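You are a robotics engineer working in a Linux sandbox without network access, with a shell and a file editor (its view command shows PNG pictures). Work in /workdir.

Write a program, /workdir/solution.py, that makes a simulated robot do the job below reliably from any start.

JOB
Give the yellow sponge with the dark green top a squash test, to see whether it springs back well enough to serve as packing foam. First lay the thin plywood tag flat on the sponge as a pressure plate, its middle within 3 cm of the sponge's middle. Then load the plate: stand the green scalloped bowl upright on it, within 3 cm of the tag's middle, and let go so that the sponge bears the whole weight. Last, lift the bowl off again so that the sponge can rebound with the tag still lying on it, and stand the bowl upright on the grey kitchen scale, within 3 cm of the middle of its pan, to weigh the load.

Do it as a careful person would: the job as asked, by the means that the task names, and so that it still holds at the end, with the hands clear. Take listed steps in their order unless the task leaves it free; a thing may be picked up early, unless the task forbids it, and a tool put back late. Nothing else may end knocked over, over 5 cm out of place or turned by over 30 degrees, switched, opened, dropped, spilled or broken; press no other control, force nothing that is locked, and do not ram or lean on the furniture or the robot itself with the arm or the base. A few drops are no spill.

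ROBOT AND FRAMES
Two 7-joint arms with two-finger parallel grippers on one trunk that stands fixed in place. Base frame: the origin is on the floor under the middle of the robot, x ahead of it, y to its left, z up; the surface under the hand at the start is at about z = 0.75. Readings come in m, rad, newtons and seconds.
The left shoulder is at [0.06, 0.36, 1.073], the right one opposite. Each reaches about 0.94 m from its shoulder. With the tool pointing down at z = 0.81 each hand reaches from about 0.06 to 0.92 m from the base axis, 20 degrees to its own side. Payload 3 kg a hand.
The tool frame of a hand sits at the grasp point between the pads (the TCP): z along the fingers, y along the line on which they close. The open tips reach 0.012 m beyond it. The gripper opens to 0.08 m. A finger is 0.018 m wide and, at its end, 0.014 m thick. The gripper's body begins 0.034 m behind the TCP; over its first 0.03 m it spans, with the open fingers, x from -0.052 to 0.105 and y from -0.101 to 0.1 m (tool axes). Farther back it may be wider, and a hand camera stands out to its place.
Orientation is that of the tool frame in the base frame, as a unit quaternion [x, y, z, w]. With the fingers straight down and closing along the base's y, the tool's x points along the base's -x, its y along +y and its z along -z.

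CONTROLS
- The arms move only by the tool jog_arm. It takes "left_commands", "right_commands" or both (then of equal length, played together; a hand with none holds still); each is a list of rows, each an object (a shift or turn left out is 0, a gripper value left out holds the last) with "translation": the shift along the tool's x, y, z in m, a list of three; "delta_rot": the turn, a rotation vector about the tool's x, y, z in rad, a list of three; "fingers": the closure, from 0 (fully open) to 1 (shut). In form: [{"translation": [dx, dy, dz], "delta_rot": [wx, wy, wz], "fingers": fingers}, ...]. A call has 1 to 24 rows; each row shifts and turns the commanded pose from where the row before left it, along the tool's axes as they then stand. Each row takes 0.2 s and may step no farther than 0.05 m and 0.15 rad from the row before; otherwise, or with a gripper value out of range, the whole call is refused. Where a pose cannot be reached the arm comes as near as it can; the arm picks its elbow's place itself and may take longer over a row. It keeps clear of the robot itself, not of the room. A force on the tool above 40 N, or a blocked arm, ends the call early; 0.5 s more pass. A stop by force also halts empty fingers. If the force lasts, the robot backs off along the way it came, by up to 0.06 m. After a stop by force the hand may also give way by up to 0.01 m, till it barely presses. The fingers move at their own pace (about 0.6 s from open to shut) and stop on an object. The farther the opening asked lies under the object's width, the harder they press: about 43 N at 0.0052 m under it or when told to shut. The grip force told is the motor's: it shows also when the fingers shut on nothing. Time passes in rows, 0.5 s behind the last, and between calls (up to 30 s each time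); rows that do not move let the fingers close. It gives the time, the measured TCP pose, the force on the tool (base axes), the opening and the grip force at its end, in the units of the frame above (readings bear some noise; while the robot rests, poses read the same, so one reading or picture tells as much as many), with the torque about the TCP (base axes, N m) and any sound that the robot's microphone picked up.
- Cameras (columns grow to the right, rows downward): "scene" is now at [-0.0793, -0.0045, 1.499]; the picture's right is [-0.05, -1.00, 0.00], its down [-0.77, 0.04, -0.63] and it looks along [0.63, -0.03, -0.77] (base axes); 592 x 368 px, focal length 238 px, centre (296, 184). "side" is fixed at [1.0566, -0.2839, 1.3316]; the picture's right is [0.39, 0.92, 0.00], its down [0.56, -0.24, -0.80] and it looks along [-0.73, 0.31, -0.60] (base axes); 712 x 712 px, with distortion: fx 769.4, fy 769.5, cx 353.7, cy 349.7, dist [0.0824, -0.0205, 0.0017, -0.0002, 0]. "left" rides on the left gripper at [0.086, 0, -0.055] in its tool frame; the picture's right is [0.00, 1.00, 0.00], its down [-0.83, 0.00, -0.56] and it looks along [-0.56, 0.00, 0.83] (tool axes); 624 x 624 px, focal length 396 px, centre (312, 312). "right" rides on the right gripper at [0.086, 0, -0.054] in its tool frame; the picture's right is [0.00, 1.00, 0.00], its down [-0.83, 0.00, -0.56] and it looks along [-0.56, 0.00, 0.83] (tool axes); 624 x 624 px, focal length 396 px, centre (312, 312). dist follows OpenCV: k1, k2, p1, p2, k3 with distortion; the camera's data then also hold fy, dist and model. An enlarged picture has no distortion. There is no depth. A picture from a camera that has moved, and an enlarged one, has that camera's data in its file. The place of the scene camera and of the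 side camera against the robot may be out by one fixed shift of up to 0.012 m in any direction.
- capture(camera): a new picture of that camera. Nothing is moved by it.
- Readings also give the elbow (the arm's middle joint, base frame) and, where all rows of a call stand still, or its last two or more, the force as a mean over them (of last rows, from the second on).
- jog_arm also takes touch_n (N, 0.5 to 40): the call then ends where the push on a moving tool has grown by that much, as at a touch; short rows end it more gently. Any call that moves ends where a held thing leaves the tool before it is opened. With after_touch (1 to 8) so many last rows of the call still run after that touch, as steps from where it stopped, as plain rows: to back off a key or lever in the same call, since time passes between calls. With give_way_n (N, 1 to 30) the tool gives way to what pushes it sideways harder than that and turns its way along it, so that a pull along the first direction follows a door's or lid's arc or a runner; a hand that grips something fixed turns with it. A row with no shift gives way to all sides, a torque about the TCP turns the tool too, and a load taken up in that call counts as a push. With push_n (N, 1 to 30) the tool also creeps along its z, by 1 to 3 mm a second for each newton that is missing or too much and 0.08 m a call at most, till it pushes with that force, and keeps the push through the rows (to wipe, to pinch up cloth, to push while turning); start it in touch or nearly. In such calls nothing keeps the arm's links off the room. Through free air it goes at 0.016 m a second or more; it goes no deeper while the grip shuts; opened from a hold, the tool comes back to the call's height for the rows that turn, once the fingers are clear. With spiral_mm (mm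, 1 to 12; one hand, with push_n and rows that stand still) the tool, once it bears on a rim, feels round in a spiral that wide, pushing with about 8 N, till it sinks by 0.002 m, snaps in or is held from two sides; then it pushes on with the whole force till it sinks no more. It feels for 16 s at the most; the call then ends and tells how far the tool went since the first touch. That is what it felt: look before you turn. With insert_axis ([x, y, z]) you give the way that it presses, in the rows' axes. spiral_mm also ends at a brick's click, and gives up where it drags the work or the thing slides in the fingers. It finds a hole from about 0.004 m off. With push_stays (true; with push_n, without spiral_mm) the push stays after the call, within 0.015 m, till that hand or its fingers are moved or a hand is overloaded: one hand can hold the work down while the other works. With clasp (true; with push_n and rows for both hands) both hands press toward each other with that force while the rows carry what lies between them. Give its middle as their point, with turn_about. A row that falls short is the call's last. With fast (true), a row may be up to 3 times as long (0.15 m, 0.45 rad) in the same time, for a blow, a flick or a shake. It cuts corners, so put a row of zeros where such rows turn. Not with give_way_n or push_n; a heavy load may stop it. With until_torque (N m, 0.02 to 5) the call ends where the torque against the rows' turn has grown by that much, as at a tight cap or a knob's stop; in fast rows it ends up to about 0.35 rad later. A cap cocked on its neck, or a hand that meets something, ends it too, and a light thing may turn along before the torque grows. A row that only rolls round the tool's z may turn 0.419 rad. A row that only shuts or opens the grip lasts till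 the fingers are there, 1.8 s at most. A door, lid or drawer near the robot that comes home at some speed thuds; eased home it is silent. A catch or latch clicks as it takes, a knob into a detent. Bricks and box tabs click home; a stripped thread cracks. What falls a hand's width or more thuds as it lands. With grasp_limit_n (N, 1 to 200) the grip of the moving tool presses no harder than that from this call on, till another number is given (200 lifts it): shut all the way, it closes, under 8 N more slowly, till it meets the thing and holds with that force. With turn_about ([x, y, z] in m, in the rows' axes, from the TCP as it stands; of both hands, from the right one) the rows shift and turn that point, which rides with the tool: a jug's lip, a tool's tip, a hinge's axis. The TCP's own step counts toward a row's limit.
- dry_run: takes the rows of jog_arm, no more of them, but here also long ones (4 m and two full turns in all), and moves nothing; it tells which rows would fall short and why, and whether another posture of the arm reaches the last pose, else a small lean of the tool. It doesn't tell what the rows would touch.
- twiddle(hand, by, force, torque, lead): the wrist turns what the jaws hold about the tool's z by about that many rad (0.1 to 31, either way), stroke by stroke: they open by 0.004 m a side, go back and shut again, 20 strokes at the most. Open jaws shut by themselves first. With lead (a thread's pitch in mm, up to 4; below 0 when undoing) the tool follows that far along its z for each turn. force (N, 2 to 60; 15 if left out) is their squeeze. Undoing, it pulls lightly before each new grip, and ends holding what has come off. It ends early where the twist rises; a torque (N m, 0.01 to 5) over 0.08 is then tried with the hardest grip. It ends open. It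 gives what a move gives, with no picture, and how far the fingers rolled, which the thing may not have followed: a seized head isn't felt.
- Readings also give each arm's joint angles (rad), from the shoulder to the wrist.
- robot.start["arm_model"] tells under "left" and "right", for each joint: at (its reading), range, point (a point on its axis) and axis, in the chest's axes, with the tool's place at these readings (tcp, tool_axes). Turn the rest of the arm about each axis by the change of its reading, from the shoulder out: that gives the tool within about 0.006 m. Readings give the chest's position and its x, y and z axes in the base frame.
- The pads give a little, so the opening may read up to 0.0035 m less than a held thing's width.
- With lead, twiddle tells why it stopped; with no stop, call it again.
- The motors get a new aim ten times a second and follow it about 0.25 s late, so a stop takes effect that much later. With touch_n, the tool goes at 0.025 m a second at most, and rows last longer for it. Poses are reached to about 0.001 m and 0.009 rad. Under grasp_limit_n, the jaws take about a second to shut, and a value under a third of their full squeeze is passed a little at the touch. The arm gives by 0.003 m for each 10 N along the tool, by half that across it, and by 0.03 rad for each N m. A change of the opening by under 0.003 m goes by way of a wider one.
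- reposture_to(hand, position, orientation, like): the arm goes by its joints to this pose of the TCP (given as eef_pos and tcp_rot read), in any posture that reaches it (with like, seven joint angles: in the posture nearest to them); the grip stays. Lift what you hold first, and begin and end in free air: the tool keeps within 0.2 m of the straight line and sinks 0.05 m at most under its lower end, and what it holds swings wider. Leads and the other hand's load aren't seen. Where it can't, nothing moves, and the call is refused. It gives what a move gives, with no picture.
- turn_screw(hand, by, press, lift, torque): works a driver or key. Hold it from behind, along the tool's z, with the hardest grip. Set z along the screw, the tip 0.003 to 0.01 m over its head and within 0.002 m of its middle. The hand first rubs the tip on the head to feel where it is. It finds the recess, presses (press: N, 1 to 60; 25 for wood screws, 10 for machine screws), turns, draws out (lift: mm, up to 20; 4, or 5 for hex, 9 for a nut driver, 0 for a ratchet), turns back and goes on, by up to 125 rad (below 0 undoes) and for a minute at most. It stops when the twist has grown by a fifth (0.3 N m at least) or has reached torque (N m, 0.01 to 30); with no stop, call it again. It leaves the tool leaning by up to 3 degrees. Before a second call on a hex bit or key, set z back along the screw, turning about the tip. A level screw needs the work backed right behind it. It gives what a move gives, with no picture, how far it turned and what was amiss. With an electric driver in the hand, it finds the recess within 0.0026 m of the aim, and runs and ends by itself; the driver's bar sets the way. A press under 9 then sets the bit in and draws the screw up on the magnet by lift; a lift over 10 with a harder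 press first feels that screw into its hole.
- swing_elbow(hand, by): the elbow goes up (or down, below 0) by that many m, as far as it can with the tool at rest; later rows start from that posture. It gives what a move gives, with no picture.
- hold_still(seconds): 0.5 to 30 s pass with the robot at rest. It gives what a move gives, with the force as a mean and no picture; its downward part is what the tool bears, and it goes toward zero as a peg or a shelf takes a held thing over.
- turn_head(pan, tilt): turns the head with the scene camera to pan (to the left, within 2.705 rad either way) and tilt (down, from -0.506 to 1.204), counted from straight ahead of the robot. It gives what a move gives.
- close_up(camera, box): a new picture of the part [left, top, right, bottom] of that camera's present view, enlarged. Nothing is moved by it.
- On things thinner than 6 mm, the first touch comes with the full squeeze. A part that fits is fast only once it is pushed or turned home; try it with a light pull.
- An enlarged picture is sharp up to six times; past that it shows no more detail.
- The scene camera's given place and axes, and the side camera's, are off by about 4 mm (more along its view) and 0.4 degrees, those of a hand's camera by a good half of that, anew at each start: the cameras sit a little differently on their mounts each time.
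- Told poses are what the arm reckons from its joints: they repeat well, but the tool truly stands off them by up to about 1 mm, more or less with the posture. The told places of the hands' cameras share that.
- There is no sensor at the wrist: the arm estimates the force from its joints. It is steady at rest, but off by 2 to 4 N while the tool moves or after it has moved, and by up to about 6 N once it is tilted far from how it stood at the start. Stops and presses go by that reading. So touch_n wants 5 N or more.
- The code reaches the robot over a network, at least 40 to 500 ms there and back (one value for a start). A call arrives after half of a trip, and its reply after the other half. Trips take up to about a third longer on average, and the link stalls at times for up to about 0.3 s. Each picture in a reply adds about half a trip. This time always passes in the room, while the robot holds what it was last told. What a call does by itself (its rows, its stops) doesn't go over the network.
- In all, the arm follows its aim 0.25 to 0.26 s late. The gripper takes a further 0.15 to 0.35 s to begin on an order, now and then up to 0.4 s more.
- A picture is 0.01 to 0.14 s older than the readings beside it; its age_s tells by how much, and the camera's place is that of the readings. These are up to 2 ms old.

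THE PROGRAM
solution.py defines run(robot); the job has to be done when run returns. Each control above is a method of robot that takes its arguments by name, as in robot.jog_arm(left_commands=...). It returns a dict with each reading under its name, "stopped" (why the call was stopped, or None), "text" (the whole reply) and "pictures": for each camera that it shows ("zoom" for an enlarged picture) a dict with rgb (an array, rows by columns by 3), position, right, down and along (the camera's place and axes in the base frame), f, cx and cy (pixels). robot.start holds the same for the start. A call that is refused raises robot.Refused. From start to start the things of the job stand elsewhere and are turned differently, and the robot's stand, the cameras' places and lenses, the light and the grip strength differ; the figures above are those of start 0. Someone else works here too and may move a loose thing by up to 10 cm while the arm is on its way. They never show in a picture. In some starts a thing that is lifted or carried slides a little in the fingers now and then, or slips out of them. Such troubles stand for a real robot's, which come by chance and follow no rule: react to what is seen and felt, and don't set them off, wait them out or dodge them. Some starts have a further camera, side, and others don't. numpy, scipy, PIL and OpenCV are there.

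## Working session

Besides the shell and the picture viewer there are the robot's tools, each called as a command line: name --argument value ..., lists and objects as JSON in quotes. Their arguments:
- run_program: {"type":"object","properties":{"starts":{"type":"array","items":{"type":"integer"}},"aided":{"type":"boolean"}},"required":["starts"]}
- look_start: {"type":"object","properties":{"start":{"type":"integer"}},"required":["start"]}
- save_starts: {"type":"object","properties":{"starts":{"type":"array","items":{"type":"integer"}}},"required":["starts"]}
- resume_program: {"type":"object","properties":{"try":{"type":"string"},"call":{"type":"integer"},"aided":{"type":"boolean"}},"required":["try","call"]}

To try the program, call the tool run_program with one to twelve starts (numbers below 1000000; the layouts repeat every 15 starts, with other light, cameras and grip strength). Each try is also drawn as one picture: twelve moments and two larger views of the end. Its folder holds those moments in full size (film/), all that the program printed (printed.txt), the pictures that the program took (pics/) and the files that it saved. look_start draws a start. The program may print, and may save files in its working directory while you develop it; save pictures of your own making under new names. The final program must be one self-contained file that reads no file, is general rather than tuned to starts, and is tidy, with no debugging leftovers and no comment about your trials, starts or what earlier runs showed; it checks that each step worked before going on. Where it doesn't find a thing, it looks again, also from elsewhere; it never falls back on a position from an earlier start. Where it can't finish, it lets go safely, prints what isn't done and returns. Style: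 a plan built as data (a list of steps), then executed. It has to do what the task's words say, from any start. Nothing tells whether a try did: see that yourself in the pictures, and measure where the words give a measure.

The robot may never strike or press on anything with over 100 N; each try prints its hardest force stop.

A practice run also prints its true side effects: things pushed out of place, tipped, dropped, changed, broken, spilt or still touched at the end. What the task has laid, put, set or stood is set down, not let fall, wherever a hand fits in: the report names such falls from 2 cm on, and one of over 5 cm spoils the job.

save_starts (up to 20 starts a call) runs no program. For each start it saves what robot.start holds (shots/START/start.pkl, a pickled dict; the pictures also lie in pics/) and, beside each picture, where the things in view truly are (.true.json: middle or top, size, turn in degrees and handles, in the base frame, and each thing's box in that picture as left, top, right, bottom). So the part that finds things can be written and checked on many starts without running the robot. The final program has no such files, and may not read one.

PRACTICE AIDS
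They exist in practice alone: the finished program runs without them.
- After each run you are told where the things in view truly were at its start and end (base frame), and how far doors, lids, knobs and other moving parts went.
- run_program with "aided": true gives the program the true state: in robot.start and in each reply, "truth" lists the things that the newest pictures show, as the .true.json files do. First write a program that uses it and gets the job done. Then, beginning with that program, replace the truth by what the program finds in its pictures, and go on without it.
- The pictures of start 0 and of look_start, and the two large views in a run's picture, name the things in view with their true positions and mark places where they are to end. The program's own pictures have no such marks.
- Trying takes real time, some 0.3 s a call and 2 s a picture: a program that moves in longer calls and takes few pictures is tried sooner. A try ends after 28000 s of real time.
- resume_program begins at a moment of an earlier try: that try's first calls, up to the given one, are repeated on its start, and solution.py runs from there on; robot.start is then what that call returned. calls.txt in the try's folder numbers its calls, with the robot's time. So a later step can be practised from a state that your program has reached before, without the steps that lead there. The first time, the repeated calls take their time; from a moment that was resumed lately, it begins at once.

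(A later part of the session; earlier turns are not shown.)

```bash
cd /workdir; cat src/a_head.py src/b_vision.py
```

```text
"""Squash test of a sponge: tag on the sponge, bowl on the tag, then bowl on the scale.

Things are found in pictures by colour and then fitted by their outlines. The head camera
gives the overview, the hand camera the exact places. The plan at the end of this file is
a list of steps, each with a check of its result.
"""
from collections import Counter
from dataclasses import dataclass, replace
from itertools import product
from typing import Callable

import cv2
import numpy as np
from scipy.spatial.transform import Rotation

TABLE = 0.75
WORK_AREA = ((0.16, 0.92), (-0.50, 0.56))
CELL = 0.004
UP = np.array([0.0, 0.0, 1.0])


# ---------------------------------------------------------------- shapes of the things

def slab(length, width, corner, bottom, top):
    """Edge points of a plate with rounded corners."""
    angles = np.radians([quarter * 90 + part for quarter in range(4) for part in (1, 30, 60, 89)])
    rays = np.stack([np.cos(angles), np.sin(angles)], 1)
    ring = np.sign(rays) * (np.array([length, width]) / 2 - corner) + corner * rays
    return np.vstack([np.c_[ring, np.full(len(ring), z)] for z in (bottom, top)])


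def turned(profile, count=36):
    """Surface points of a round body, given as pairs of radius and height."""
    angles = np.linspace(0, 2 * np.pi, count, endpoint=False)
    return np.array([[r * np.cos(a), r * np.sin(a), z] for r, z in profile for a in angles])


@dataclass(frozen=True, eq=False)
class Model:
    """A thing's shape. Its origin is the middle of its underside, and x runs along its length.

    `face` is the part that is looked for in the picture layer `layer`, or by its edges alone.
    `tilts` are turns about its x and y to try where no level pose fits; `steepest` is the most it can lean.
    """
    name: str
    body: np.ndarray
    face: np.ndarray
    layer: str | None
    hidden_by: tuple = ()
    slack: float = 0.002
    round: bool = False
    tilts: tuple = ()
    steepest: float = np.pi

    @property
    def height(self):
        return self.face[:, 2].max()


TAG = Model("tag", slab(0.085, 0.048, 0, 0, 0.003), slab(0.085, 0.048, 0, 0.0005, 0.003),
            "wood", hidden_by=("glaze",), tilts=((0.8, 0), (-0.8, 0), (0, 0.55), (0, -0.55)))
SPONGE = Model("sponge", slab(0.093, 0.064, 0.007, 0, 0.032), slab(0.093, 0.064, 0.007, 0.025, 0.032),
               "scourer", hidden_by=("wood", "glaze"))
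BOWL = Model("bowl", turned([(0.015, 0), (0.036, 0.014), (0.045, 0.03), (0.049, 0.05)]),
             turned([(0.0447, 0.0495)]), "hollow", slack=0.004, round=True,
             tilts=((0.5, 0), (-0.5, 0), (0, 0.5), (0, -0.5)), steepest=0.9)
FLUTES = turned([(0.045 * np.sin(angle), 0.05 - 0.044 * np.cos(angle)) for angle in np.linspace(0.3, 1.3, 24)],
                count=144).reshape(24, 144, 3)
SCALE = Model("scale", slab(0.22, 0.17, 0.018, 0, 0.018), slab(0.218, 0.168, 0.018, 0.016, 0.018),
              None, hidden_by=("glaze", "scourer"), slack=0.004)
DISPLAY = Model("display", *[slab(0.024, 0.060, 0, 0.0179, 0.018)] * 2, "display")
DISPLAY_TO_MIDDLE = 0.086
MIDDLE_TO_PAN = 0.018


@dataclass(frozen=True, eq=False)
class Pose:
    """A frame in the base frame."""
    at: np.ndarray
    axes: np.ndarray

    @staticmethod
    def level(x, y, z, yaw=0.0):
        return Pose(np.array([x, y, z], float), Rotation.from_euler("z", yaw).as_matrix())

    @property
    def yaw(self):
        return np.arctan2(self.axes[1, 0], self.axes[0, 0])

    @property
    def tilt(self):
        return np.arccos(np.clip(self.axes[2, 2], -1, 1))

    @property
    def leans(self):
        return self.tilt > 0.17

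    def levelled(self):
        return Pose.level(*self.at, self.yaw)

    def place(self, points):
        return self.at + np.asarray(points) @ self.axes.T

    def nudged(self, change):
        return Pose(self.at + change[:3], Rotation.from_rotvec(change[3:]).as_matrix() @ self.axes)


def apart(a, b):
    """Level distance between two points."""
    return float(np.hypot(a[0] - b[0], a[1] - b[1]))


def ramp(value, low, high):
    return np.clip((value - low) / (high - low), 0, 1)


def without_specks(layer):
    filled = cv2.morphologyEx(layer, cv2.MORPH_CLOSE, np.ones((3, 3), np.uint8))
    return cv2.morphologyEx(filled, cv2.MORPH_OPEN, np.ones((5, 5), np.uint8))


GRID = np.stack(np.meshgrid(*(np.arange(*span, CELL) for span in WORK_AREA), indexing="ij"), -1)


def grid_at(height):
    return np.dstack([GRID, np.full(GRID.shape[:2], height)])


def cells_of(points):
    cells = np.round((points[..., :2] - GRID[0, 0]) / CELL).astype(np.int32)
    return np.clip(cells, 0, np.array(GRID.shape[:2], np.int32) - 1)


# ---------------------------------------------------------------- pictures

@dataclass
class Match:
    """A fitted pose, the share of its outline in view, and the share of that on an edge.

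    `hold` is small where the edges found all run one way and so leave the pose open.
    """
    pose: Pose
    in_view: float = 0.0
    support: float = 0.0
    hold: float = 0.0

    @property
    def good(self):
        return (self.in_view >= 0.22 and self.hold >= 0.05
                and self.support >= (0.7 if self.pose.tilt < 0.3 else 0.85))

    @property
    def clear(self):
        return self.support > 0.85 and self.in_view > 0.55

    @property
    def merit(self):
        return self.support + 0.4 * self.in_view - 0.2 * self.pose.tilt


class View:
    """A picture, split into layers that tell how much each pixel looks like each material."""

    def __init__(self, picture):
        self.eye = np.array(picture["position"])
        self.axes = np.array([picture[key] for key in ("right", "down", "along")])
        self.focal = picture["f"]
        self.centre = np.array([picture["cx"], picture["cy"]])
        self.boxes = {}
        colour = cv2.GaussianBlur(picture["rgb"].astype(np.float32), (0, 0), 0.9)
        red, green, blue = cv2.split(self.against_table(colour))
        greenness, yellowness, light = green - red, green - blue, (red + green + blue) / 3
        glare = ramp(np.minimum(colour[..., 0], colour[..., 1]), 240, 248)
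        warmth = (yellowness - greenness) * (1 + ramp(light, 0.05, 0.3))
        wood = (ramp(warmth, 0.04, 0.13) * ramp(yellowness, 0.62, 0.5)
                * np.maximum(ramp(greenness, 0.03, -0.01), glare) * ramp(light, -0.75, -0.5))
        glaze = np.maximum(ramp(greenness, 0.04, 0.10) * ramp(light, -0.05, -0.25), ramp(light, -1.3, -1.7))
        scourer = ramp(greenness, 0.2, 0.35) * ramp(yellowness, 0.23, 0.32)
        hollow = (np.maximum(ramp(greenness, 0.16, 0.3), ramp(light, -1.1, -1.5))
                  * ramp(yellowness - 0.5 * greenness, 0.11, 0.06))
        mirroring = ramp(light, -1.6, -1.9) * ramp(greenness, 0.15, 0.05)
        self.layers = {
            "wood": without_specks(wood),
            "scourer": scourer,
            "glaze": without_specks(glaze * ramp(yellowness, 0.35, 0.27)),
            "hollow": without_specks(np.maximum(hollow, mirroring)),
            "display": (ramp(greenness + yellowness, 0.05, 0.12) * ramp(greenness, 0.0, 0.04)
                        * ramp(light, -1.1, -0.7)),
            "colour": colour,
            "light": light,
            "tint": np.hypot(greenness, yellowness) * (1 - glare),
            "seen": np.ones_like(light),
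        }

    @staticmethod
    def against_table(colour):
        """Logarithms of the colours, with the highlights spread out and the pale table as zero."""
        value = np.minimum(colour, 252.5) / 255
        value = np.minimum(value, 0.8) + 0.2 * np.arctanh(ramp(value, 0.8, 1.0))
        logs = np.log(value + 0.015)
        some = logs[::6, ::6].reshape(-1, 3)
        some = some[some.mean(1) >= np.percentile(some.mean(1), 35)]
        plain = (np.ptp(some, axis=1) < 0.3) & (some.max(1) < 0.05)
        pale = some[plain] if plain.sum() > 50 else some
        white = np.median(pale - pale.mean(1, keepdims=True), 0) + np.percentile(pale.mean(1), 70)
        return (logs - white).astype(np.float32)

    def pixels(self, points):
        local = (points - self.eye) @ self.axes.T
        return self.centre + self.focal * local[..., :2] / np.maximum(local[..., 2:], 1e-3)

    def read(self, layer, pixels):
        layer = self.layers[layer] if isinstance(layer, str) else layer
        return cv2.remap(layer, pixels.astype(np.float32), None, cv2.INTER_LINEAR)

    def shows(self, point):
        return self.read("seen", self.pixels(point)[None, None])[0, 0] > 0.5

    def hide(self, points, margin):
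        """Marks what lies behind the body with these corner points as not seen."""
        hull = cv2.convexHull(np.clip(self.pixels(points), -5000, 5000).astype(np.int32))
        cv2.fillConvexPoly(self.layers["seen"], hull, 0)
        cv2.polylines(self.layers["seen"], [hull], True, 0, 2 * margin)

    def hide_fingers(self, tool, gap):
        for side in (-1, 1):
            corners = [(x, side * (gap / 2 + y), z) for x in (-0.012, 0.010)
                       for y, z in ((-0.001, 0.012), (0.016, 0.012), (-0.001, -0.02),
                                    (0.003, -0.04), (0.05, -0.035))]
            self.hide(tool.place(corners), 5)

    def covered(self, model, pixels):
        """How far something else keeps these pixels from showing the thing."""
        return np.max([1 - self.read("seen", pixels)]
                      + [self.read(layer, pixels) for layer in model.hidden_by], 0)

    def behind_boxes(self, model, points):
        """Which of the thing's points lie well behind the other box-shaped things."""
        behind = np.zeros(len(points), bool)
        for other, pose in self.boxes.items():
            rays, eye = (points - self.eye) @ pose.axes + 1e-9, (self.eye - pose.at) @ pose.axes
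            faces = np.stack([(corner - eye) / rays for corner in (other.body.min(0), other.body.max(0))])
            enters, leaves = faces.min(0).max(1), faces.max(0).min(1)
            depth = (1 - enters) * np.linalg.norm(rays, axis=1)
            behind |= (other is not model) & (enters < leaves) & (depth > 0.012)
        return behind

    def scan(self, model, base, region, count=3):
        """The likeliest level poses at this height: its colour inside the outline, none around."""
        pixels = self.pixels(grid_at(base + model.height))
        own = self.read(model.layer, pixels) * self.read("seen", pixels)
        other = np.clip(1 - own - self.covered(model, pixels), 0, 1)
        half = int(np.abs(model.face).max() * 1.3 / CELL) + 5
        turns = [0.0] if model.round else np.radians(np.arange(0, 180, 15))
        scores = []
        for yaw in turns:
            corners = Pose.level(0, 0, 0, yaw).place(model.face)[:, 1::-1] / CELL + half
            inside = np.zeros((2 * half + 1,) * 2, np.float32)
            cv2.fillConvexPoly(inside, cv2.convexHull((corners * 16).astype(np.int32)), 1, shift=4)
            ring = cv2.dilate(inside, np.ones((7, 7), np.uint8)) - inside
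            scores.append(cv2.filter2D(own, -1, inside / inside.sum() - ring / ring.sum())
                          - cv2.filter2D(other, -1, 0.5 * inside / inside.sum()))
        best, turn = np.where(region, np.max(scores, 0), -1), np.argmax(scores, 0)
        poses = []
        for _ in range(count):
            cell = np.unravel_index(best.argmax(), best.shape)
            if best[cell] < -0.2:
                break
            poses.append(Pose.level(*GRID[cell], base, turns[turn[cell]]))
            best[np.linalg.norm(GRID - GRID[cell], axis=2) < 0.04] = -1
        return poses

    def outline(self, model, pose, count=80):
        """Evenly spread points of the model's outline, and their outward normals in the picture."""
        order = cv2.convexHull(self.pixels(pose.place(model.face)).astype(np.float32),
                               returnPoints=False)[:, 0]
        loop = model.face[np.r_[order, order[0]]]
        way = np.r_[0, np.cumsum(np.linalg.norm(np.diff(loop, axis=0), axis=1))]
        stops = (np.arange(count) + 0.5) / count * way[-1]
        side = np.searchsorted(way, stops) - 1
        along = np.diff(self.pixels(pose.place(loop)), axis=0)[side]
        normals = along[:, ::-1] * [1, -1] / (np.linalg.norm(along, axis=1, keepdims=True) + 1e-9)
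        return np.stack([np.interp(stops, way, part) for part in loop.T], 1), normals

    def edges(self, model, pixels, normals, reach, step):
        """For each outline point: the offset of its edge, whether it has one, whether it shows."""
        half = round(reach / step)
        offsets = np.arange(-half - 5, half + 6) * step
        lines = pixels[:, None] + normals[:, None] * offsets[:, None]
        colours, seen = self.read("colour", lines), self.read("seen", lines) > 0.99
        covered = self.covered(model, lines) > 0.5
        contrast = np.linalg.norm(colours[:, 6:-4] - colours[:, 4:-6], axis=2)
        if model.layer:
            own = self.read(model.layer, lines)
            border = np.maximum(own[:, :-10], own[:, 2:-8]) - np.minimum(own[:, 8:-2], own[:, 10:])
            strength = ramp(border, 0.1, 0.6) * contrast / (contrast + 8)
        else:
            gradual = np.linalg.norm(colours[:, 10:] - colours[:, :-10], axis=2) / 5
            strength = ramp(contrast - gradual, 2, 14) * np.linspace(1, 0.45, contrast.shape[1])
        strength *= seen[:, :-10] & seen[:, 10:] & ~covered[:, 9:-1]
        offsets = offsets[5:-5]
        peak = np.argmax(strength * (1 - 0.3 * np.abs(offsets) / reach), 1)
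        near = (contrast ** 2 + 1e-3) * (np.abs(offsets - offsets[peak, None]) < 2.5 * step)
        found = strength[np.arange(len(peak)), peak] > 0.25
        return near @ offsets / near.sum(1), found, seen[:, half] & ~covered[:, half + 9]

    def fit(self, model, pose, reach=0.014):
        """Draws the model's outline onto the edges in the picture, from a pose within reach."""
        if (pose.at - self.eye) @ self.axes[2] < 0.05:
            return Match(pose)
        scale = self.focal / np.linalg.norm(pose.at - self.eye)
        step, slack = max(0.8, 0.0004 * scale), max(1.5, model.slack * scale)
        free = [0, 1, 2, 3, 4, 5] if model.tilts else [0, 1, 2, 5]
        moves = np.diag([1, 1, 1, 25, 25, 25])[free] * 1e-3
        for span in np.geomspace(reach * scale, 2 * slack, 5).tolist() + [2 * slack]:
            points, normals = self.outline(model, pose)
            pixels = self.pixels(pose.place(points))
            offsets, found, shows = self.edges(model, pixels, normals, span, step)
            found, shows = (found, shows) & ~self.behind_boxes(model, pose.place(points))
            slopes = np.stack([((self.pixels(pose.nudged(move).place(points)) - pixels) * normals).sum(1)
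                               for move in moves], 1)
            change = np.zeros(len(moves))
            for width in (span, span / 2, span / 4, span / 4):
                weighted = slopes.T * found / (1 + ((offsets - slopes @ change) / width) ** 2) ** 2
                change = np.linalg.solve(weighted @ slopes + 0.2 * (scale / 1000) ** 2 * np.eye(len(moves)),
                                         weighted @ offsets)
            pose = pose.nudged(change @ moves)
        on_edge = found & (np.abs(offsets - slopes @ change) < slack)
        shows |= on_edge
        hold = np.linalg.eigvalsh(normals[on_edge].T @ normals[on_edge] / len(normals))[0]
        return Match(pose, shows.mean(), on_edge.sum() / max(shows.sum(), 1), hold)

    def settle(self, model, pose, base):
        """The level pose at this height that looks the same as the fitted one, but for its size."""
        ray = pose.place([0, 0, model.height]) - self.eye
        x, y, _ = self.eye + ray * (base + model.height - self.eye[2]) / ray[2]
        return Pose.level(x, y, base, pose.yaw)

    def prop(self, model, pose, base):
        """The leaning pose, moved along the line of sight till its lowest point is at this height."""
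        ray = pose.at - self.eye
        return replace(pose, at=pose.at + ray * (base - pose.place(model.body)[:, 2].min()) / ray[2])

    def mirrored(self, pose):
        """The bowl's other pose in which its rim looks the same."""
        rim = pose.place([0, 0, BOWL.height])
        turn = Rotation.from_rotvec(np.pi * (rim - self.eye) / np.linalg.norm(rim - self.eye)).as_matrix()
        return Pose(rim + turn @ (pose.at - rim), turn @ pose.axes)

    def flute_misfit(self, match):
        """Small where the flutes in the picture run to the foot of the fitted bowl."""
        light = self.read("light", self.pixels(match.pose.place(FLUTES)))
        along, across = (np.abs(np.diff(light, axis=axis)).mean() for axis in (0, 1))
        return along / (across + 1e-6)

    def starts(self, model, base, region):
        if model is not SCALE:
            return self.scan(model, base, region)
        poses = []
        for display in self.scan(DISPLAY, base, True, 4):
            display = self.settle(DISPLAY, self.fit(DISPLAY, display, reach=0.006).pose, base)
            for yaw in display.yaw + np.radians([-5, 0, 5, 175, 180, 185]):
                facing = Pose.level(*display.at, yaw)
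                poses.append(replace(facing, at=facing.place([DISPLAY_TO_MIDDLE, 0, 0])))
        return poses

    def find(self, model, bases, region, guess=None, scan=True):
        """Good fits at about these heights and in the region, a mask of the table's cells; the best first.

        Fitting begins at the guess, and goes on to level and then leaning poses till one is clear.
        """
        def fits(starts):
            play = 0.08 * (self.eye[2] - TABLE)
            return [match for match in (self.fit(model, start) for start in starts)
                    if match.good and min(bases) - play < match.pose.at[2] < max(bases) + play
                    and match.pose.tilt < model.steepest and region[tuple(cells_of(match.pose.at))]]

        def settled():
            return not scan or any(match.clear for match in matches)

        guesses = [guess] if guess else []
        matches = fits(guesses)
        if not settled():
            starts = [start for base in bases for start in self.starts(model, base, region)]
            matches += fits(starts)
            if not settled():
                matches += fits(start.nudged(np.r_[0, 0, 0, start.axes[:, :2] @ tilt])
                                for start in guesses + starts for tilt in model.tilts)
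        matches.sort(key=lambda match: -match.merit)
        if matches and model is BOWL:
            matches[0] = min([matches[0], *fits([self.mirrored(matches[0].pose)])], key=self.flute_misfit)
        return matches
```

```bash
cd /workdir; cat src/c_room.py src/d_arm.py; cat mont.py; cat v/mid.py; cat runs/028_start10493/calls.txt | cut -c1-150 | head -175
```

```text
# ---------------------------------------------------------------- room for the hand

TALL = 0.26
LEVELS = np.arange(0, 0.11, 0.004)


def disc(size):
    return cv2.getStructuringElement(cv2.MORPH_ELLIPSE, (size, size))


def clutter_heights(view, places):
    """For each cell of the table, how high something other than the job's things may stand there.

    One picture tells no heights, so all that is bulky counts as tall, and all that is thin as flat.
    Cells in front of the table's edge get a negative height.
    """
    light, tint = view.layers["light"], view.layers["tint"]
    sharp = np.abs(light - cv2.GaussianBlur(light, (0, 0), 1.5)) > 0.035
    beside_edge = cv2.dilate(sharp.astype(np.uint8), disc(15)) > 0
    busy = (sharp | (tint > 0.2) | (beside_edge & (light < -0.42))).astype(np.uint8)
    busy = cv2.morphologyEx(busy, cv2.MORPH_CLOSE, disc(5))
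    bare = cv2.morphologyEx(1 - busy, cv2.MORPH_OPEN, disc(11)).astype(np.float32)
    for model, pose in places.items():
        hull = cv2.convexHull(view.pixels(pose.place(model.body)).astype(np.int32))
        cv2.fillConvexPoly(bare, hull, 1)
        cv2.polylines(bare, [hull], True, 1, 15)
    taken = (view.read(bare, view.pixels(grid_at(TABLE))) < 0.5).astype(np.uint8)
    pale = view.read("light", view.pixels(grid_at(TABLE))) > -0.3
    front_edge = np.argmax((pale & (taken == 0)).mean(1) > 0.3)
    taken[:front_edge + 3] = 0
    bulky = cv2.dilate(cv2.morphologyEx(taken, cv2.MORPH_OPEN, disc(9)), disc(3))
    heights = np.maximum(bulky * TALL, cv2.morphologyEx(taken, cv2.MORPH_OPEN, disc(3)) * 0.01)
    heights[:front_edge + 3] = -TABLE
    return heights


class Room:
    """The free space over the table, between the clutter and the given things."""

    def __init__(self, clutter, places):
        self.table = clutter >= 0
        heights = np.maximum(clutter, 0).astype(np.float32)
        for model, pose in places.items():
            body = pose.place(model.body)
            patch = np.zeros_like(heights)
            cv2.fillConvexPoly(patch, cv2.convexHull(cells_of(body)[:, ::-1].copy()),
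                               body[:, 2].max() - TABLE)
            heights = np.maximum(heights, patch)
        self.low_things = cv2.dilate(heights * (heights < TALL / 2), disc(7))
        self.distances = np.ones((len(LEVELS), *heights.shape), np.float32)
        for index, level in enumerate(LEVELS):
            taken = (heights > max(level - 0.002, 0.005)).astype(np.uint8)
            outside, inside = (cv2.distanceTransform(part, cv2.DIST_L2, 3) for part in (1 - taken, taken))
            self.distances[index] = np.minimum((outside - inside - 0.5) * CELL, 1.0)

    def around(self, points):
        """How far the points are, sideways, from anything that reaches up to their height."""
        if points[:, 2].min() < TABLE - 0.001:
            return points[:, 2].min() - TABLE
        level = np.clip((points[:, 2] - TABLE) // LEVELS[1], 0, len(LEVELS) - 1).astype(int)
        return float(self.distances[(level, *cells_of(points).T)].min())

    def from_tall(self, points):
        return float(self.distances[(-1, *cells_of(points).T)].min())

    def squeeze(self, start, goal):
        """How much nearer than is wanted the hand comes to something tall between two aims."""
        hand = hand_points(OPEN)
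        rooms = [self.from_tall(aim.pose.place(hand)) for aim in [start] + start.way_to(goal, 0.04, 0.3)]
        return max(0.0, min(0.015, rooms[0], rooms[-1]) - min(rooms))

    def over_table(self, points):
        return bool(self.table[tuple(cells_of(points).T)].all())

    def top_under(self, points):
        return TABLE + float(self.low_things[tuple(cells_of(points).T)].max())


def hand_points(gap):
    """Points on the outside of the hand, in its tool frame."""
    def sheet(xs, ys, z):
        return [(x, y, z) for x in np.linspace(*xs) for y in np.linspace(*ys)]

    points = (sheet((-0.03, 0.03, 4), (-0.101, 0.101, 13), -0.036)
              + sheet((-0.052, 0.105, 10), (-0.026, 0.026, 4), -0.034)
              + sheet((-0.055, 0.055, 5), (-0.055, 0.055, 5), -0.10))
    for side in (-1, 1):
        for z, thickness in ((0.012, 0.014), (-0.005, 0.018), (-0.02, 0.026)):
            points += sheet((-0.009, 0.009, 2), (side * gap / 2, side * (gap / 2 + thickness), 2), z)
    return np.array(points)


# ---------------------------------------------------------------- the arms

class Setback(Exception):
    """Something didn't go as meant; the step can be tried again."""


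POINTING_DOWN = np.diag([-1.0, 1.0, -1.0])
TIP = 0.012
OPEN = 0.08


@dataclass(frozen=True, eq=False)
class Aim:
    """A pose of the tool: its heading, and its roll and pitch away from pointing straight down."""
    at: np.ndarray
    yaw: float
    roll: float = 0.0
    pitch: float = 0.0

    @staticmethod
    def of(pose, near):
        """The aim for this pose of the tool, with its heading within half a turn of `near`."""
        yaw, roll, pitch = Rotation.from_matrix(pose.axes @ POINTING_DOWN).as_euler("ZXY")
        return Aim(pose.at, near + (yaw - near + np.pi) % (2 * np.pi) - np.pi, -roll, pitch)

    @property
    def angles(self):
        return np.array([self.yaw, self.roll, self.pitch])

    @property
    def pose(self):
        return Pose(self.at, Rotation.from_euler("ZXY", self.angles * [1, -1, 1]).as_matrix() @ POINTING_DOWN)

    def shifted(self, by):
        return replace(self, at=self.at + by)

    def raised(self, by):
        return self.shifted(by * UP)

    def at_height(self, z):
        return self.raised(z - self.at[2])

    def backed(self, by):
        return self.shifted(-by * self.pose.axes[:, 2])

    def is_near(self, other):
        return apart(self.at, other.at) < 0.035 and np.abs(self.angles - other.angles).max() < 0.3

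    def way_to(self, goal, step, turn):
        """Evenly spaced aims up to the goal."""
        shift, swing = goal.at - self.at, goal.angles - self.angles
        count = max(1, int(np.ceil(max(np.linalg.norm(shift) / step, np.linalg.norm(swing) / turn))))
        return [Aim(self.at + shift * share, *(self.angles + swing * share))
                for share in np.arange(1, count + 1) / count]


class Arm:
    """One arm. `readings` is shared by both arms and always holds the newest ones."""
    YAW_RANGE = 2.5

    def __init__(self, robot, readings, side):
        self.robot, self.readings, self.side = robot, readings, side
        self.sign = 1 if side == "left" else -1
        self.shoulder = np.array([0.06, 0.36 * self.sign])
        self.rest = Aim(np.array([0.46, 0.44 * self.sign, TABLE + 0.38]), 0.0)
        self.unreached = []

    @property
    def gap(self):
        return self.readings[self.side + "_finger_gap"]

    @property
    def aim(self):
        at = np.array(self.readings[self.side + "_eef_pos"])
        axes = Rotation.from_quat(self.readings[self.side + "_tcp_rot"]).as_matrix()
        return Aim.of(Pose(at, axes), self.easy_yaw(at))

    def easy_yaw(self, at):
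        """The heading at which the wrist is in the middle of its range."""
        x, y = at[:2] - self.shoulder
        return np.arctan2(y, x) - self.sign * np.pi / 4

    def yaws(self, at, start, step):
        """The headings start + n * step that the wrist allows at this place."""
        easy = self.easy_yaw(at)
        first, last = ((easy + way * self.YAW_RANGE - start) / step for way in (-1, 1))
        return start + step * np.arange(np.ceil(first), np.floor(last) + 1)

    def strain(self, aim):
        """Grows as the wrist twists, leans or nears the other arm, and where the arm fell short before."""
        stretch = apart(aim.backed(0.21).at, self.shoulder)
        to_other = apart(aim.backed(0.3).at, self.shoulder * [1, -1])
        return ((aim.yaw - self.easy_yaw(aim.at)) ** 2 / 8 + 10 * (aim.roll ** 2 + aim.pitch ** 2)
                + 20 * max(0.0, stretch - 0.72) + 40 * max(0.0, 0.3 - to_other)
                + 5 * sum(aim.is_near(other) for other in self.unreached))

    def rows(self, aims, step, turn):
        way = [self.aim]
        for aim in aims:
            way += way[-1].way_to(aim, step, turn)
        poses = [aim.pose for aim in way]
        return [{"translation": ((after.at - before.at) @ before.axes).tolist(),
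                 "delta_rot": Rotation.from_matrix(before.axes.T @ after.axes).as_rotvec().tolist()}
                for before, after in zip(poses, poses[1:])]

    def jog(self, rows, **options):
        """Plays the rows; returns why they were stopped, or None."""
        for first in range(0, len(rows), 24):
            self.readings.update(self.robot.jog_arm(**{self.side + "_commands": rows[first:first + 24]},
                                                    **options))
            if self.readings["stopped"]:
                return self.readings["stopped"]
        return None

    def move(self, *aims, step=0.04, gap=None):
        """Goes through the aims in free air and makes sure of arriving."""
        rows = self.rows(aims, step, 0.14)
        if gap is not None:
            rows[0]["fingers"] = 1 - gap / OPEN
        stopped = self.jog(rows)
        if not stopped and np.linalg.norm(self.aim.at - aims[-1].at) > 0.004:
            stopped = self.jog(self.rows(aims[-1:], step, 0.14))
        if stopped:
            raise Setback(stopped)
        if np.linalg.norm(self.aim.at - aims[-1].at) > 0.008 or not self.aim.is_near(aims[-1]):
            self.unreached.append(aims[-1])
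            raise Setback("the hand fell short of its aim")

    def feel(self, aim, step):
        """Goes slowly toward the aim; returns whether something was touched on the way."""
        return bool(self.jog(self.rows([aim], step, 0.05), touch_n=5))

    def land(self, aim):
        """Like `feel`, onto a hard surface at about the aim's height."""
        return self.feel(aim.raised(0.003), 0.003) or self.feel(aim.raised(-0.005), 0.0005)

    def set_gap(self, gap, **options):
        self.jog([{"fingers": 1 - gap / OPEN}], **options)

    def reaches(self, *aims):
        reply = self.robot.dry_run(**{self.side + "_commands": self.rows(aims, 0.5, 1.5)})
        return "every row is in reach" in reply["text"]

    def park(self):
        here = self.aim
        if np.linalg.norm(here.at - self.rest.at) > 0.01:
            self.move(here.at_height(max(here.at[2], TRANSIT + 0.03)), self.rest)

import sys,cv2,numpy as np,os
def mont(files,out,cols=3,w=600):
    ims=[]
    for f in files:
        im=cv2.imread(f); s=w/max(im.shape[:2]); im=cv2.resize(im,None,fx=s,fy=s,interpolation=cv2.INTER_AREA)
        o=np.zeros((w,w,3),np.uint8); o[:im.shape[0],:im.shape[1]]=im[:w,:w]
        cv2.putText(o,os.path.basename(f)[:-4],(5,20),0,.6,(0,0,255),2); ims.append(o)
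    while len(ims)%cols: ims.append(np.zeros((w,w,3),np.uint8))
    cv2.imwrite(out,np.vstack([np.hstack(ims[j:j+cols]) for j in range(0,len(ims),cols)]))
if __name__=='__main__':
    mont(sys.argv[4:],sys.argv[1],int(sys.argv[2]),int(sys.argv[3]))
import sys,glob,json,cv2,numpy as np
sys.path.insert(0,'/workdir'); sys.path.insert(0,'/workdir/v')
import core as C
from inhand import pic
out=[]
for r in sys.argv[1:]:
    calls=[l.split() for l in open(r+'/calls.txt')]
    shots=[c for c in calls if c[3] in('capture','close_up')]
    files=[f for f in sorted(glob.glob(r+'/pics/*.png')) if not f.split('/')[-1].startswith('000')]
    assert len(shots)==len(files),(r,len(shots),len(files))
    n=[int(c[0]) for c in calls if c[3]=='hold_still'][-1]
    k=[i for i,c in enumerate(shots) if int(c[0])==n+1][0]
    everywhere=np.ones(C.GRID.shape[:2],bool)
    v=C.View(pic(files[k])); b=v.find(C.BOWL,(0.785,),everywhere&(np.linalg.norm(C.GRID-v.eye[:2],axis=2)<0.2))[0]
    bowl=v.settle(C.BOWL,b.pose,0.785)
    tag=None
    for f in files[:k][::-1]:
        if not f.endswith('left.png'): continue
        w=C.View(pic(f)); ms=[m for m in w.find(C.TAG,(0.782,),np.linalg.norm(C.GRID-bowl.at[:2],axis=2)<0.06) if m.clear and m.in_view>0.9]
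        if ms: tag=w.settle(C.TAG,ms[0].pose,0.782); break
    print(r[5:],'bowl-tag %.1f mm'%(1000*C.apart(bowl.at,tag.at)),'z %.3f tilt %.0f'%(b.pose.at[2],np.degrees(b.pose.tilt)),end=' | ')
    im=cv2.imread(files[k]); h=im.shape[0]
    o=cv2.resize(im[int(.1*h):int(.85*h),int(.2*h):int(.95*h)],(180,180),interpolation=cv2.INTER_AREA)
    cv2.putText(o,r.split('start')[1],(3,15),0,.5,(0,0,255),2); out.append(o)
while len(out)%8: out.append(np.zeros((180,180,3),np.uint8))
cv2.imwrite('/tmp/m.png',np.vstack([np.hstack(out[i:i+8]) for i in range(0,len(out),8)]))
1 2.9 s jog_arm
2 4.8 s jog_arm
3 6.2 s turn_head
4 6.5 s capture
5 7.0 s close_up
6 8.2 s dry_run
7 12.8 s jog_arm
8 13.2 s capture
9 13.8 s dry_run
10 15.2 s jog_arm
11 15.5 s capture
12 17.1 s jog_arm
13 18.9 s jog_arm
14 21.1 s jog_arm
15 22.1 s jog_arm
16 23.9 s jog_arm
17 25.5 s jog_arm
18 27.8 s jog_arm
19 28.1 s dry_run
20 29.2 s jog_arm
21 29.5 s capture
22 33.3 s jog_arm
23 34.5 s jog_arm
24 34.9 s capture
25 36.2 s jog_arm
26 38.3 s jog_arm
27 40.5 s jog_arm
28 44.4 s jog_arm
29 46.7 s jog_arm
30 47.1 s dry_run
31 51.1 s jog_arm
32 51.4 s capture
33 52.1 s dry_run
34 53.5 s jog_arm
35 53.8 s capture
36 55.5 s jog_arm
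37 57.3 s jog_arm
38 60.1 s jog_arm
39 61.1 s jog_arm
40 63.3 s jog_arm
41 64.7 s jog_arm
42 67.2 s jog_arm
43 68.8 s jog_arm
44 69.2 s dry_run
45 70.9 s jog_arm
46 71.2 s capture
47 73.2 s jog_arm
48 74.5 s jog_arm
49 74.9 s capture
50 76.2 s jog_arm
51 78.2 s jog_arm
52 81.0 s jog_arm
53 83.8 s jog_arm
54 86.0 s jog_arm
55 86.4 s dry_run
56 88.0 s jog_arm
57 88.3 s capture
58 88.9 s dry_run
59 90.3 s jog_arm
60 90.6 s capture
61 92.1 s jog_arm
62 94.2 s jog_arm
63 97.2 s jog_arm
64 98.2 s jog_arm
65 100.2 s jog_arm
66 101.6 s jog_arm
67 103.5 s jog_arm
68 103.8 s capture
69 105.3 s jog_arm
70 107.3 s jog_arm
71 108.7 s jog_arm
72 110.8 s jog_arm
73 111.1 s capture
74 111.7 s dry_run
75 114.7 s jog_arm
76 115.1 s capture
77 115.7 s dry_run
78 117.1 s jog_arm
79 117.4 s capture
80 118.9 s jog_arm
81 121.2 s jog_arm
82 122.8 s jog_arm
83 124.2 s jog_arm
84 128.2 s jog_arm
85 128.6 s capture
86 130.3 s jog_arm
87 132.6 s jog_arm
88 135.3 s jog_arm
89 136.7 s jog_arm
90 138.8 s jog_arm
91 139.1 s capture
92 143.1 s hold_still
93 143.4 s capture
94 144.0 s dry_run
95 145.5 s jog_arm
96 145.8 s capture
97 146.4 s dry_run
98 147.8 s jog_arm
99 148.1 s capture
100 149.6 s jog_arm
101 152.0 s jog_arm
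102 153.4 s jog_arm
103 154.4 s jog_arm
104 156.2 s jog_arm
105 156.6 s dry_run
106 158.2 s jog_arm
107 158.5 s capture
108 159.2 s dry_run
109 161.0 s jog_arm
110 161.3 s capture
111 161.9 s dry_run
112 163.3 s jog_arm
113 163.6 s capture
114 165.7 s jog_arm
115 167.9 s jog_arm
116 169.5 s jog_arm
117 171.1 s jog_arm
118 174.3 s jog_arm
119 175.5 s jog_arm
120 175.9 s capture
121 177.2 s jog_arm
122 179.2 s jog_arm
123 181.9 s jog_arm
124 183.3 s jog_arm
125 185.5 s jog_arm
126 185.8 s capture
127 189.1 s jog_arm
128 189.4 s capture
129 190.3 s dry_run
130 192.8 s jog_arm
131 193.1 s capture
132 193.7 s dry_run
133 194.8 s jog_arm
134 195.1 s capture
135 195.7 s dry_run
136 196.7 s jog_arm
137 197.1 s capture
138 197.7 s dry_run
139 198.8 s jog_arm
140 199.1 s capture
141 199.7 s dry_run
142 200.7 s jog_arm
143 201.0 s capture
144 201.7 s dry_run
145 202.7 s jog_arm
146 203.0 s capture
147 203.6 s dry_run
148 204.6 s jog_arm
149 205.0 s capture
150 205.6 s dry_run
151 206.6 s jog_arm
152 206.9 s capture
153 207.6 s dry_run
154 208.6 s jog_arm
155 208.9 s capture
156 209.6 s dry_run
157 210.6 s jog_arm
158 210.9 s capture
159 211.6 s dry_run
160 212.6 s jog_arm
161 212.9 s capture
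162 213.6 s dry_run
163 214.6 s jog_arm
164 214.9 s capture
165 215.5 s dry_run
166 216.5 s jog_arm
167 216.8 s capture
168 217.5 s dry_run
169 218.5 s jog_arm
170 218.8 s capture
171 219.5 s dry_run
172 220.5 s jog_arm
173 220.8 s capture
174 221.5 s dry_run
175 222.5 s jog_arm
```

View /workdir/runs/028_start10493/film.png

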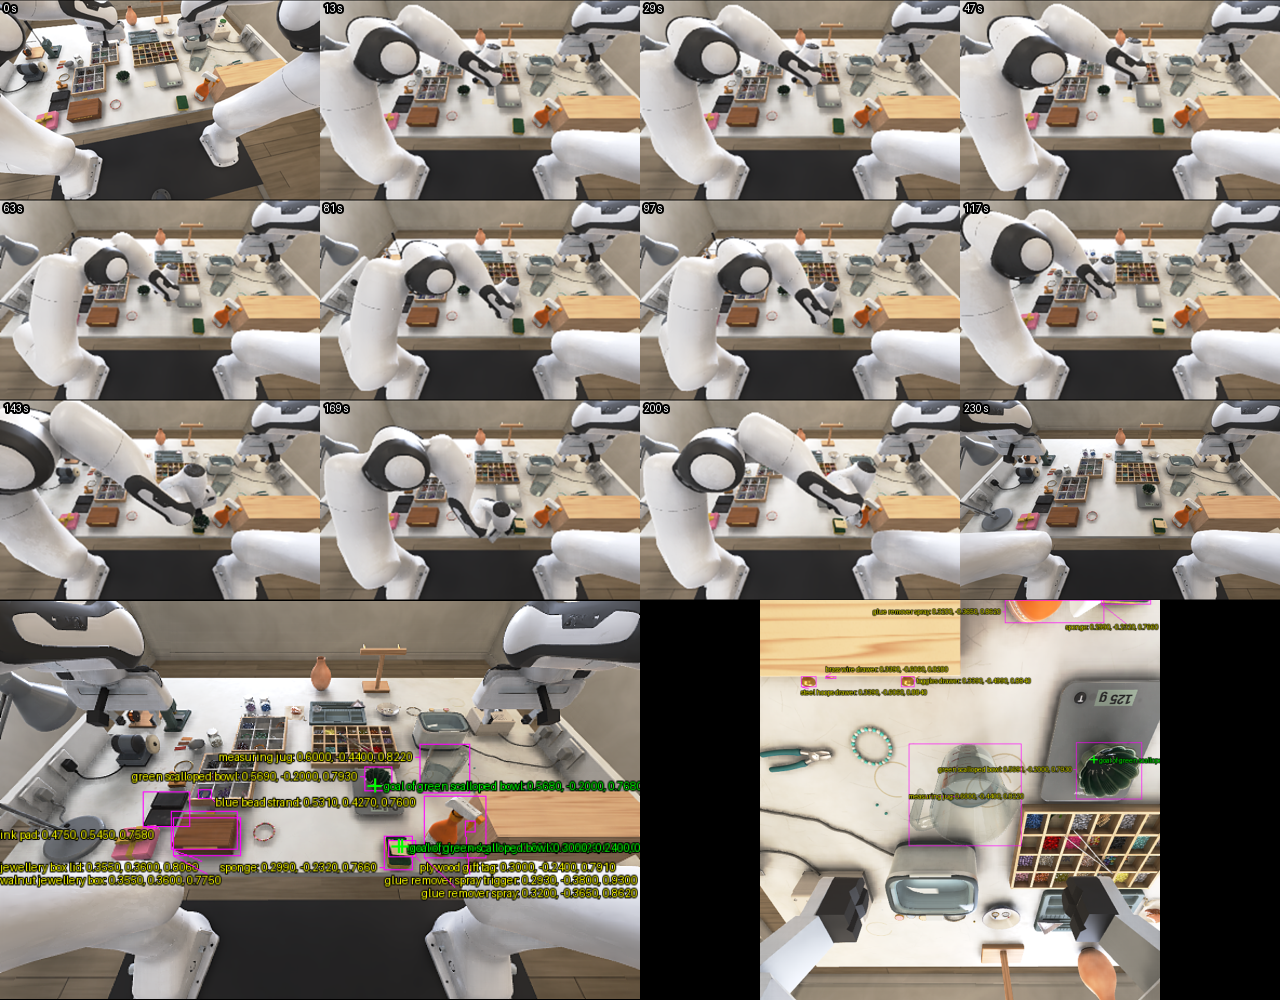

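```bash
cd /workdir; P=runs/028_start10493/pics; ls $P/*.png | tr '\n' ' ' | sed "s#$P/##g"; python mont.py /tmp/m.png 4 400 $P/{092,099,116,119,122,131,135,138,146,153,156,159}_left.png
```

```text
000_left.png 000_right.png 000_scene.png 000_side.png 005_scene.png 006_zoom.png 010_left.png 013_left.png 026_left.png 030_left.png 040_left.png 044_left.png 058_left.png 062_left.png 072_left.png 075_left.png 086_left.png 092_left.png 095_left.png 099_left.png 106_left.png 113_left.png 116_left.png 119_left.png 122_left.png 131_left.png 135_left.png 138_left.png 146_left.png 153_left.png 156_left.png 159_left.png 162_left.png 165_left.png 168_left.png 172_left.png 175_left.png 178_left.png 181_left.png 184_left.png 188_left.png 191_left.png 194_left.png 197_left.png 200_left.png 203_left.png 207_left.png 210_left.png 
```

View /tmp/m.png

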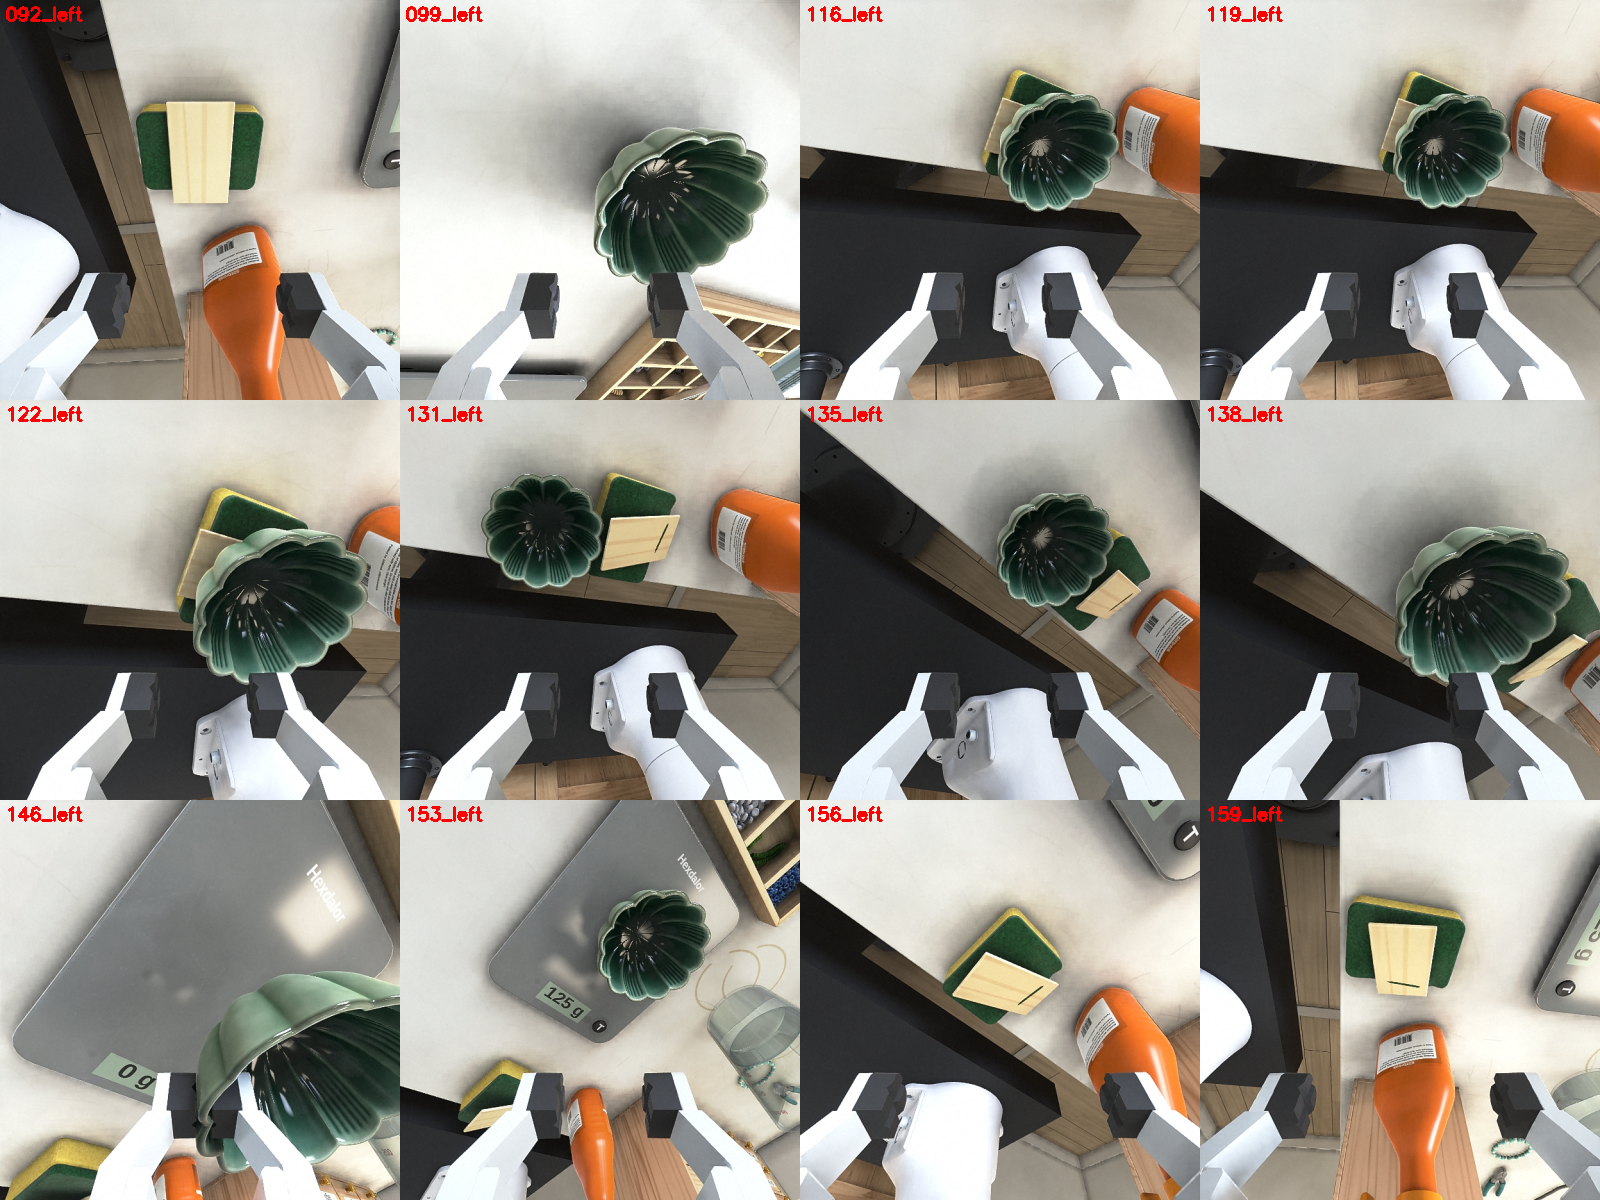

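```bash
cd /workdir; cat dev_solution.py wrap.py; cat v/inhand.py | head -20; cat lg2.sh
```

```text
import sys; sys.path.insert(0,'/workdir')
import wrap
def run(robot):
    core,P=wrap.load(robot)
    core.run(P)
import sys,pickle,time,builtins,traceback,numpy as np
from scipy.spatial.transform import Rotation as Ro
class Proxy:
    def __init__(s,robot,save=True):
        s.r=robot; s.start=robot.start; s.Refused=robot.Refused; s.f=open('log.txt','w'); s.n=0; s.T={}; s.last=dict(robot.start); s.save=save; s.t=time.process_time(); s.side='left'
    def w(s,*a): s.f.write(' '.join(map(str,a))+'\n'); s.f.flush()
    def __getattr__(s,name):
        fn=getattr(s.r,name)
        def call(**kw):
            cpu=time.process_time()-s.t
            fr=[f.name for f in traceback.extract_stack()[:-1] if f.filename.endswith('core.py') and f.name not in('run','attempt','jog','<genexpr>')]
            rep=fn(**kw); s.n+=1
            if 'left_eef_pos' in rep: s.last=rep
            for t in rep.get('truth') or []: s.T[t['name']]=t
            if 'right_commands' in kw: s.side='right'
            if 'left_commands' in kw: s.side='left'
            l=s.last; h=s.side; p=np.array(l[h+'_eef_pos']); R=Ro.from_quat(l[h+'_tcp_rot']).as_matrix()
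            o=f"{s.n:3d} t={l['time_s']:6.1f} cpu={cpu:.2f} {name[:7]} {'/'.join(fr)} {h[0]}{p.round(4).tolist()} yaw={np.degrees(np.arctan2(-R[1,0],-R[0,0])):.0f} gap={l[h+'_finger_gap']:.4f} Fz={l[h+'_wrist_force'][2]}"
            if name=='dry_run' and 'every row is in reach' not in rep['text']: o+=' DRY:'+rep['text'][:200]
            if name!='dry_run':
              for n in ['plywood gift tag','green scalloped bowl','sponge']:
                t=s.T.get(n)
                if t and 'truth' in rep: o+=f" |{n[-4:]} {t['centre']} {t.get('yaw','')} {t.get('tilt','')}"
            if rep.get('stopped'): o+=' STOP:'+rep['stopped'][:110]
            if rep.get('heard'): o+=' HEARD:'+str(rep['heard'])
            s.w(o)
            if rep.get('pictures') and s.save:
                d={k:v for k,v in rep.items()}; d['last']={k:v for k,v in l.items() if k not in('pictures','truth','arm_model')}; d['where']=fr
                pickle.dump(d,open(f'{s.n:03d}.pkl','wb'))
            s.t=time.process_time()
            return rep
        return call
def instrument(core,P):
    loc=core.Job.locate
    NM={'tag':'plywood gift tag','bowl':'green scalloped bowl','sponge':'sponge','scale':'kitchen scale'}
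    def locate(job,view,model,anywhere=True):
        ok=loc(job,view,model,anywhere)
        if ok or anywhere:
            o=f'      see {model.name} {ok}'
            if ok:
                p=job.places[model]; o+=f' {p.at.round(4).tolist()} yaw {np.degrees(p.yaw):.0f} tilt {np.degrees(p.tilt):.0f}'
                t=P.T.get(NM[model.name])
                if t: 
                    e=np.hypot(*(p.at[:2]-t['centre'][:2]))*1000; o+=f' err {e:.1f}'+(' BIG' if e>8 and view.eye[2]<1.4 else '')
            P.w(o)
        return ok
    core.Job.locate=locate
    ch=core.Job.choose
    def choose(job,*a,**k):
        m=ch(job,*a,**k); P.w('      choose',m.hold.offset,m.hold.opening,'take %.0f put %.0f room %.3f'%(np.degrees(m.take.yaw),np.degrees(m.put.yaw),m.take.room)+' putroom %.3f'%m.put.room); return m
    core.Job.choose=choose
    sl=core.Job.free_tag
    def slide(job):
        w='push' if job.places[core.TAG].leans else 'slide'
        builtins.print('t=%.0f'%P.last['time_s'],w); P.w('##',w); return sl(job)
    core.Job.free_tag=slide
    def pr(*a):
        P.w('##',*a)
        if not str(a[0]).startswith('done'): builtins.print('t=%.0f'%P.last['time_s'],' '.join(map(str,a)).replace('setback: the ','')[:60])
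    core.print=pr
def load(robot):
    sys.path.insert(0,'/workdir')
    sys.modules.pop('core',None)
    import core
    P=Proxy(robot); instrument(core,P)
    return core,P
import sys,glob,json,cv2,numpy as np
sys.path.insert(0,'/workdir')
import core as C
def pic(f):
    d=json.load(open(f[:-4]+'.json')); d['rgb']=cv2.imread(f)[...,::-1].copy(); return d
def held(f):
    im=cv2.imread(f).astype(int); h=im.shape[0]
    p=im[int(.68*h):int(.75*h),int(.44*h):int(.56*h)]
    return (p.mean(2)<90).mean()>0.85
if __name__=='__main__':
    out=[]
    for r in sys.argv[1:]:
        for f in sorted(glob.glob(r+'/pics/*_left.png'))[1:]:
            im=cv2.imread(f).astype(int); h=im.shape[0]
            p=im[int(.6*h):int(.72*h),int(.7*h):int(.9*h)]
            if held(f) and (p.mean(2)<80).mean()>0.7:
                o=cv2.resize(cv2.imread(f)[int(.3*h):,int(.3*h):],(200,200),interpolation=cv2.INTER_AREA)
                cv2.putText(o,r[-2:]+':'+f.split('/')[-1][:3],(3,15),0,.5,(0,0,255),2); out.append(o); print(f)
    while len(out)%8: out.append(np.zeros((200,200,3),np.uint8))
    cv2.imwrite('/tmp/m.png',np.vstack([np.hstack(out[i:i+8]) for i in range(0,len(out),8)]))
#!/bin/bash
# lg2.sh run t_from t_to pattern-of-things-to-drop
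awk -v a=$2 -v b=$3 '{ if (match($0,/ t= *[0-9.]+/)) t=substr($0,RSTART+3,RLENGTH-3)+0; if (t>=a && t<=b) print }' runs/$1/log.txt | grep -v -E "see ($4)|capture" | grep -v "dry_run.*Fz=[-0-9.]*$" | sed -E 's/ [a-z_\/]*\/([a-z_]+\/[a-z_]+) / \1 /; s/cpu=[0-9.]+ //; s/jog_arm //; s/ +/ /g; s/([^0-9])0\.([0-9])/\1.\2/g; s/gap=[.0-9]*//; s/t= ?[0-9.]+ //; s/Fz=[-0-9.]+//; s/STOP:.*/STOP/' | sed -E "s/\|($5)[^|]*//g" | cut -c1-130
```

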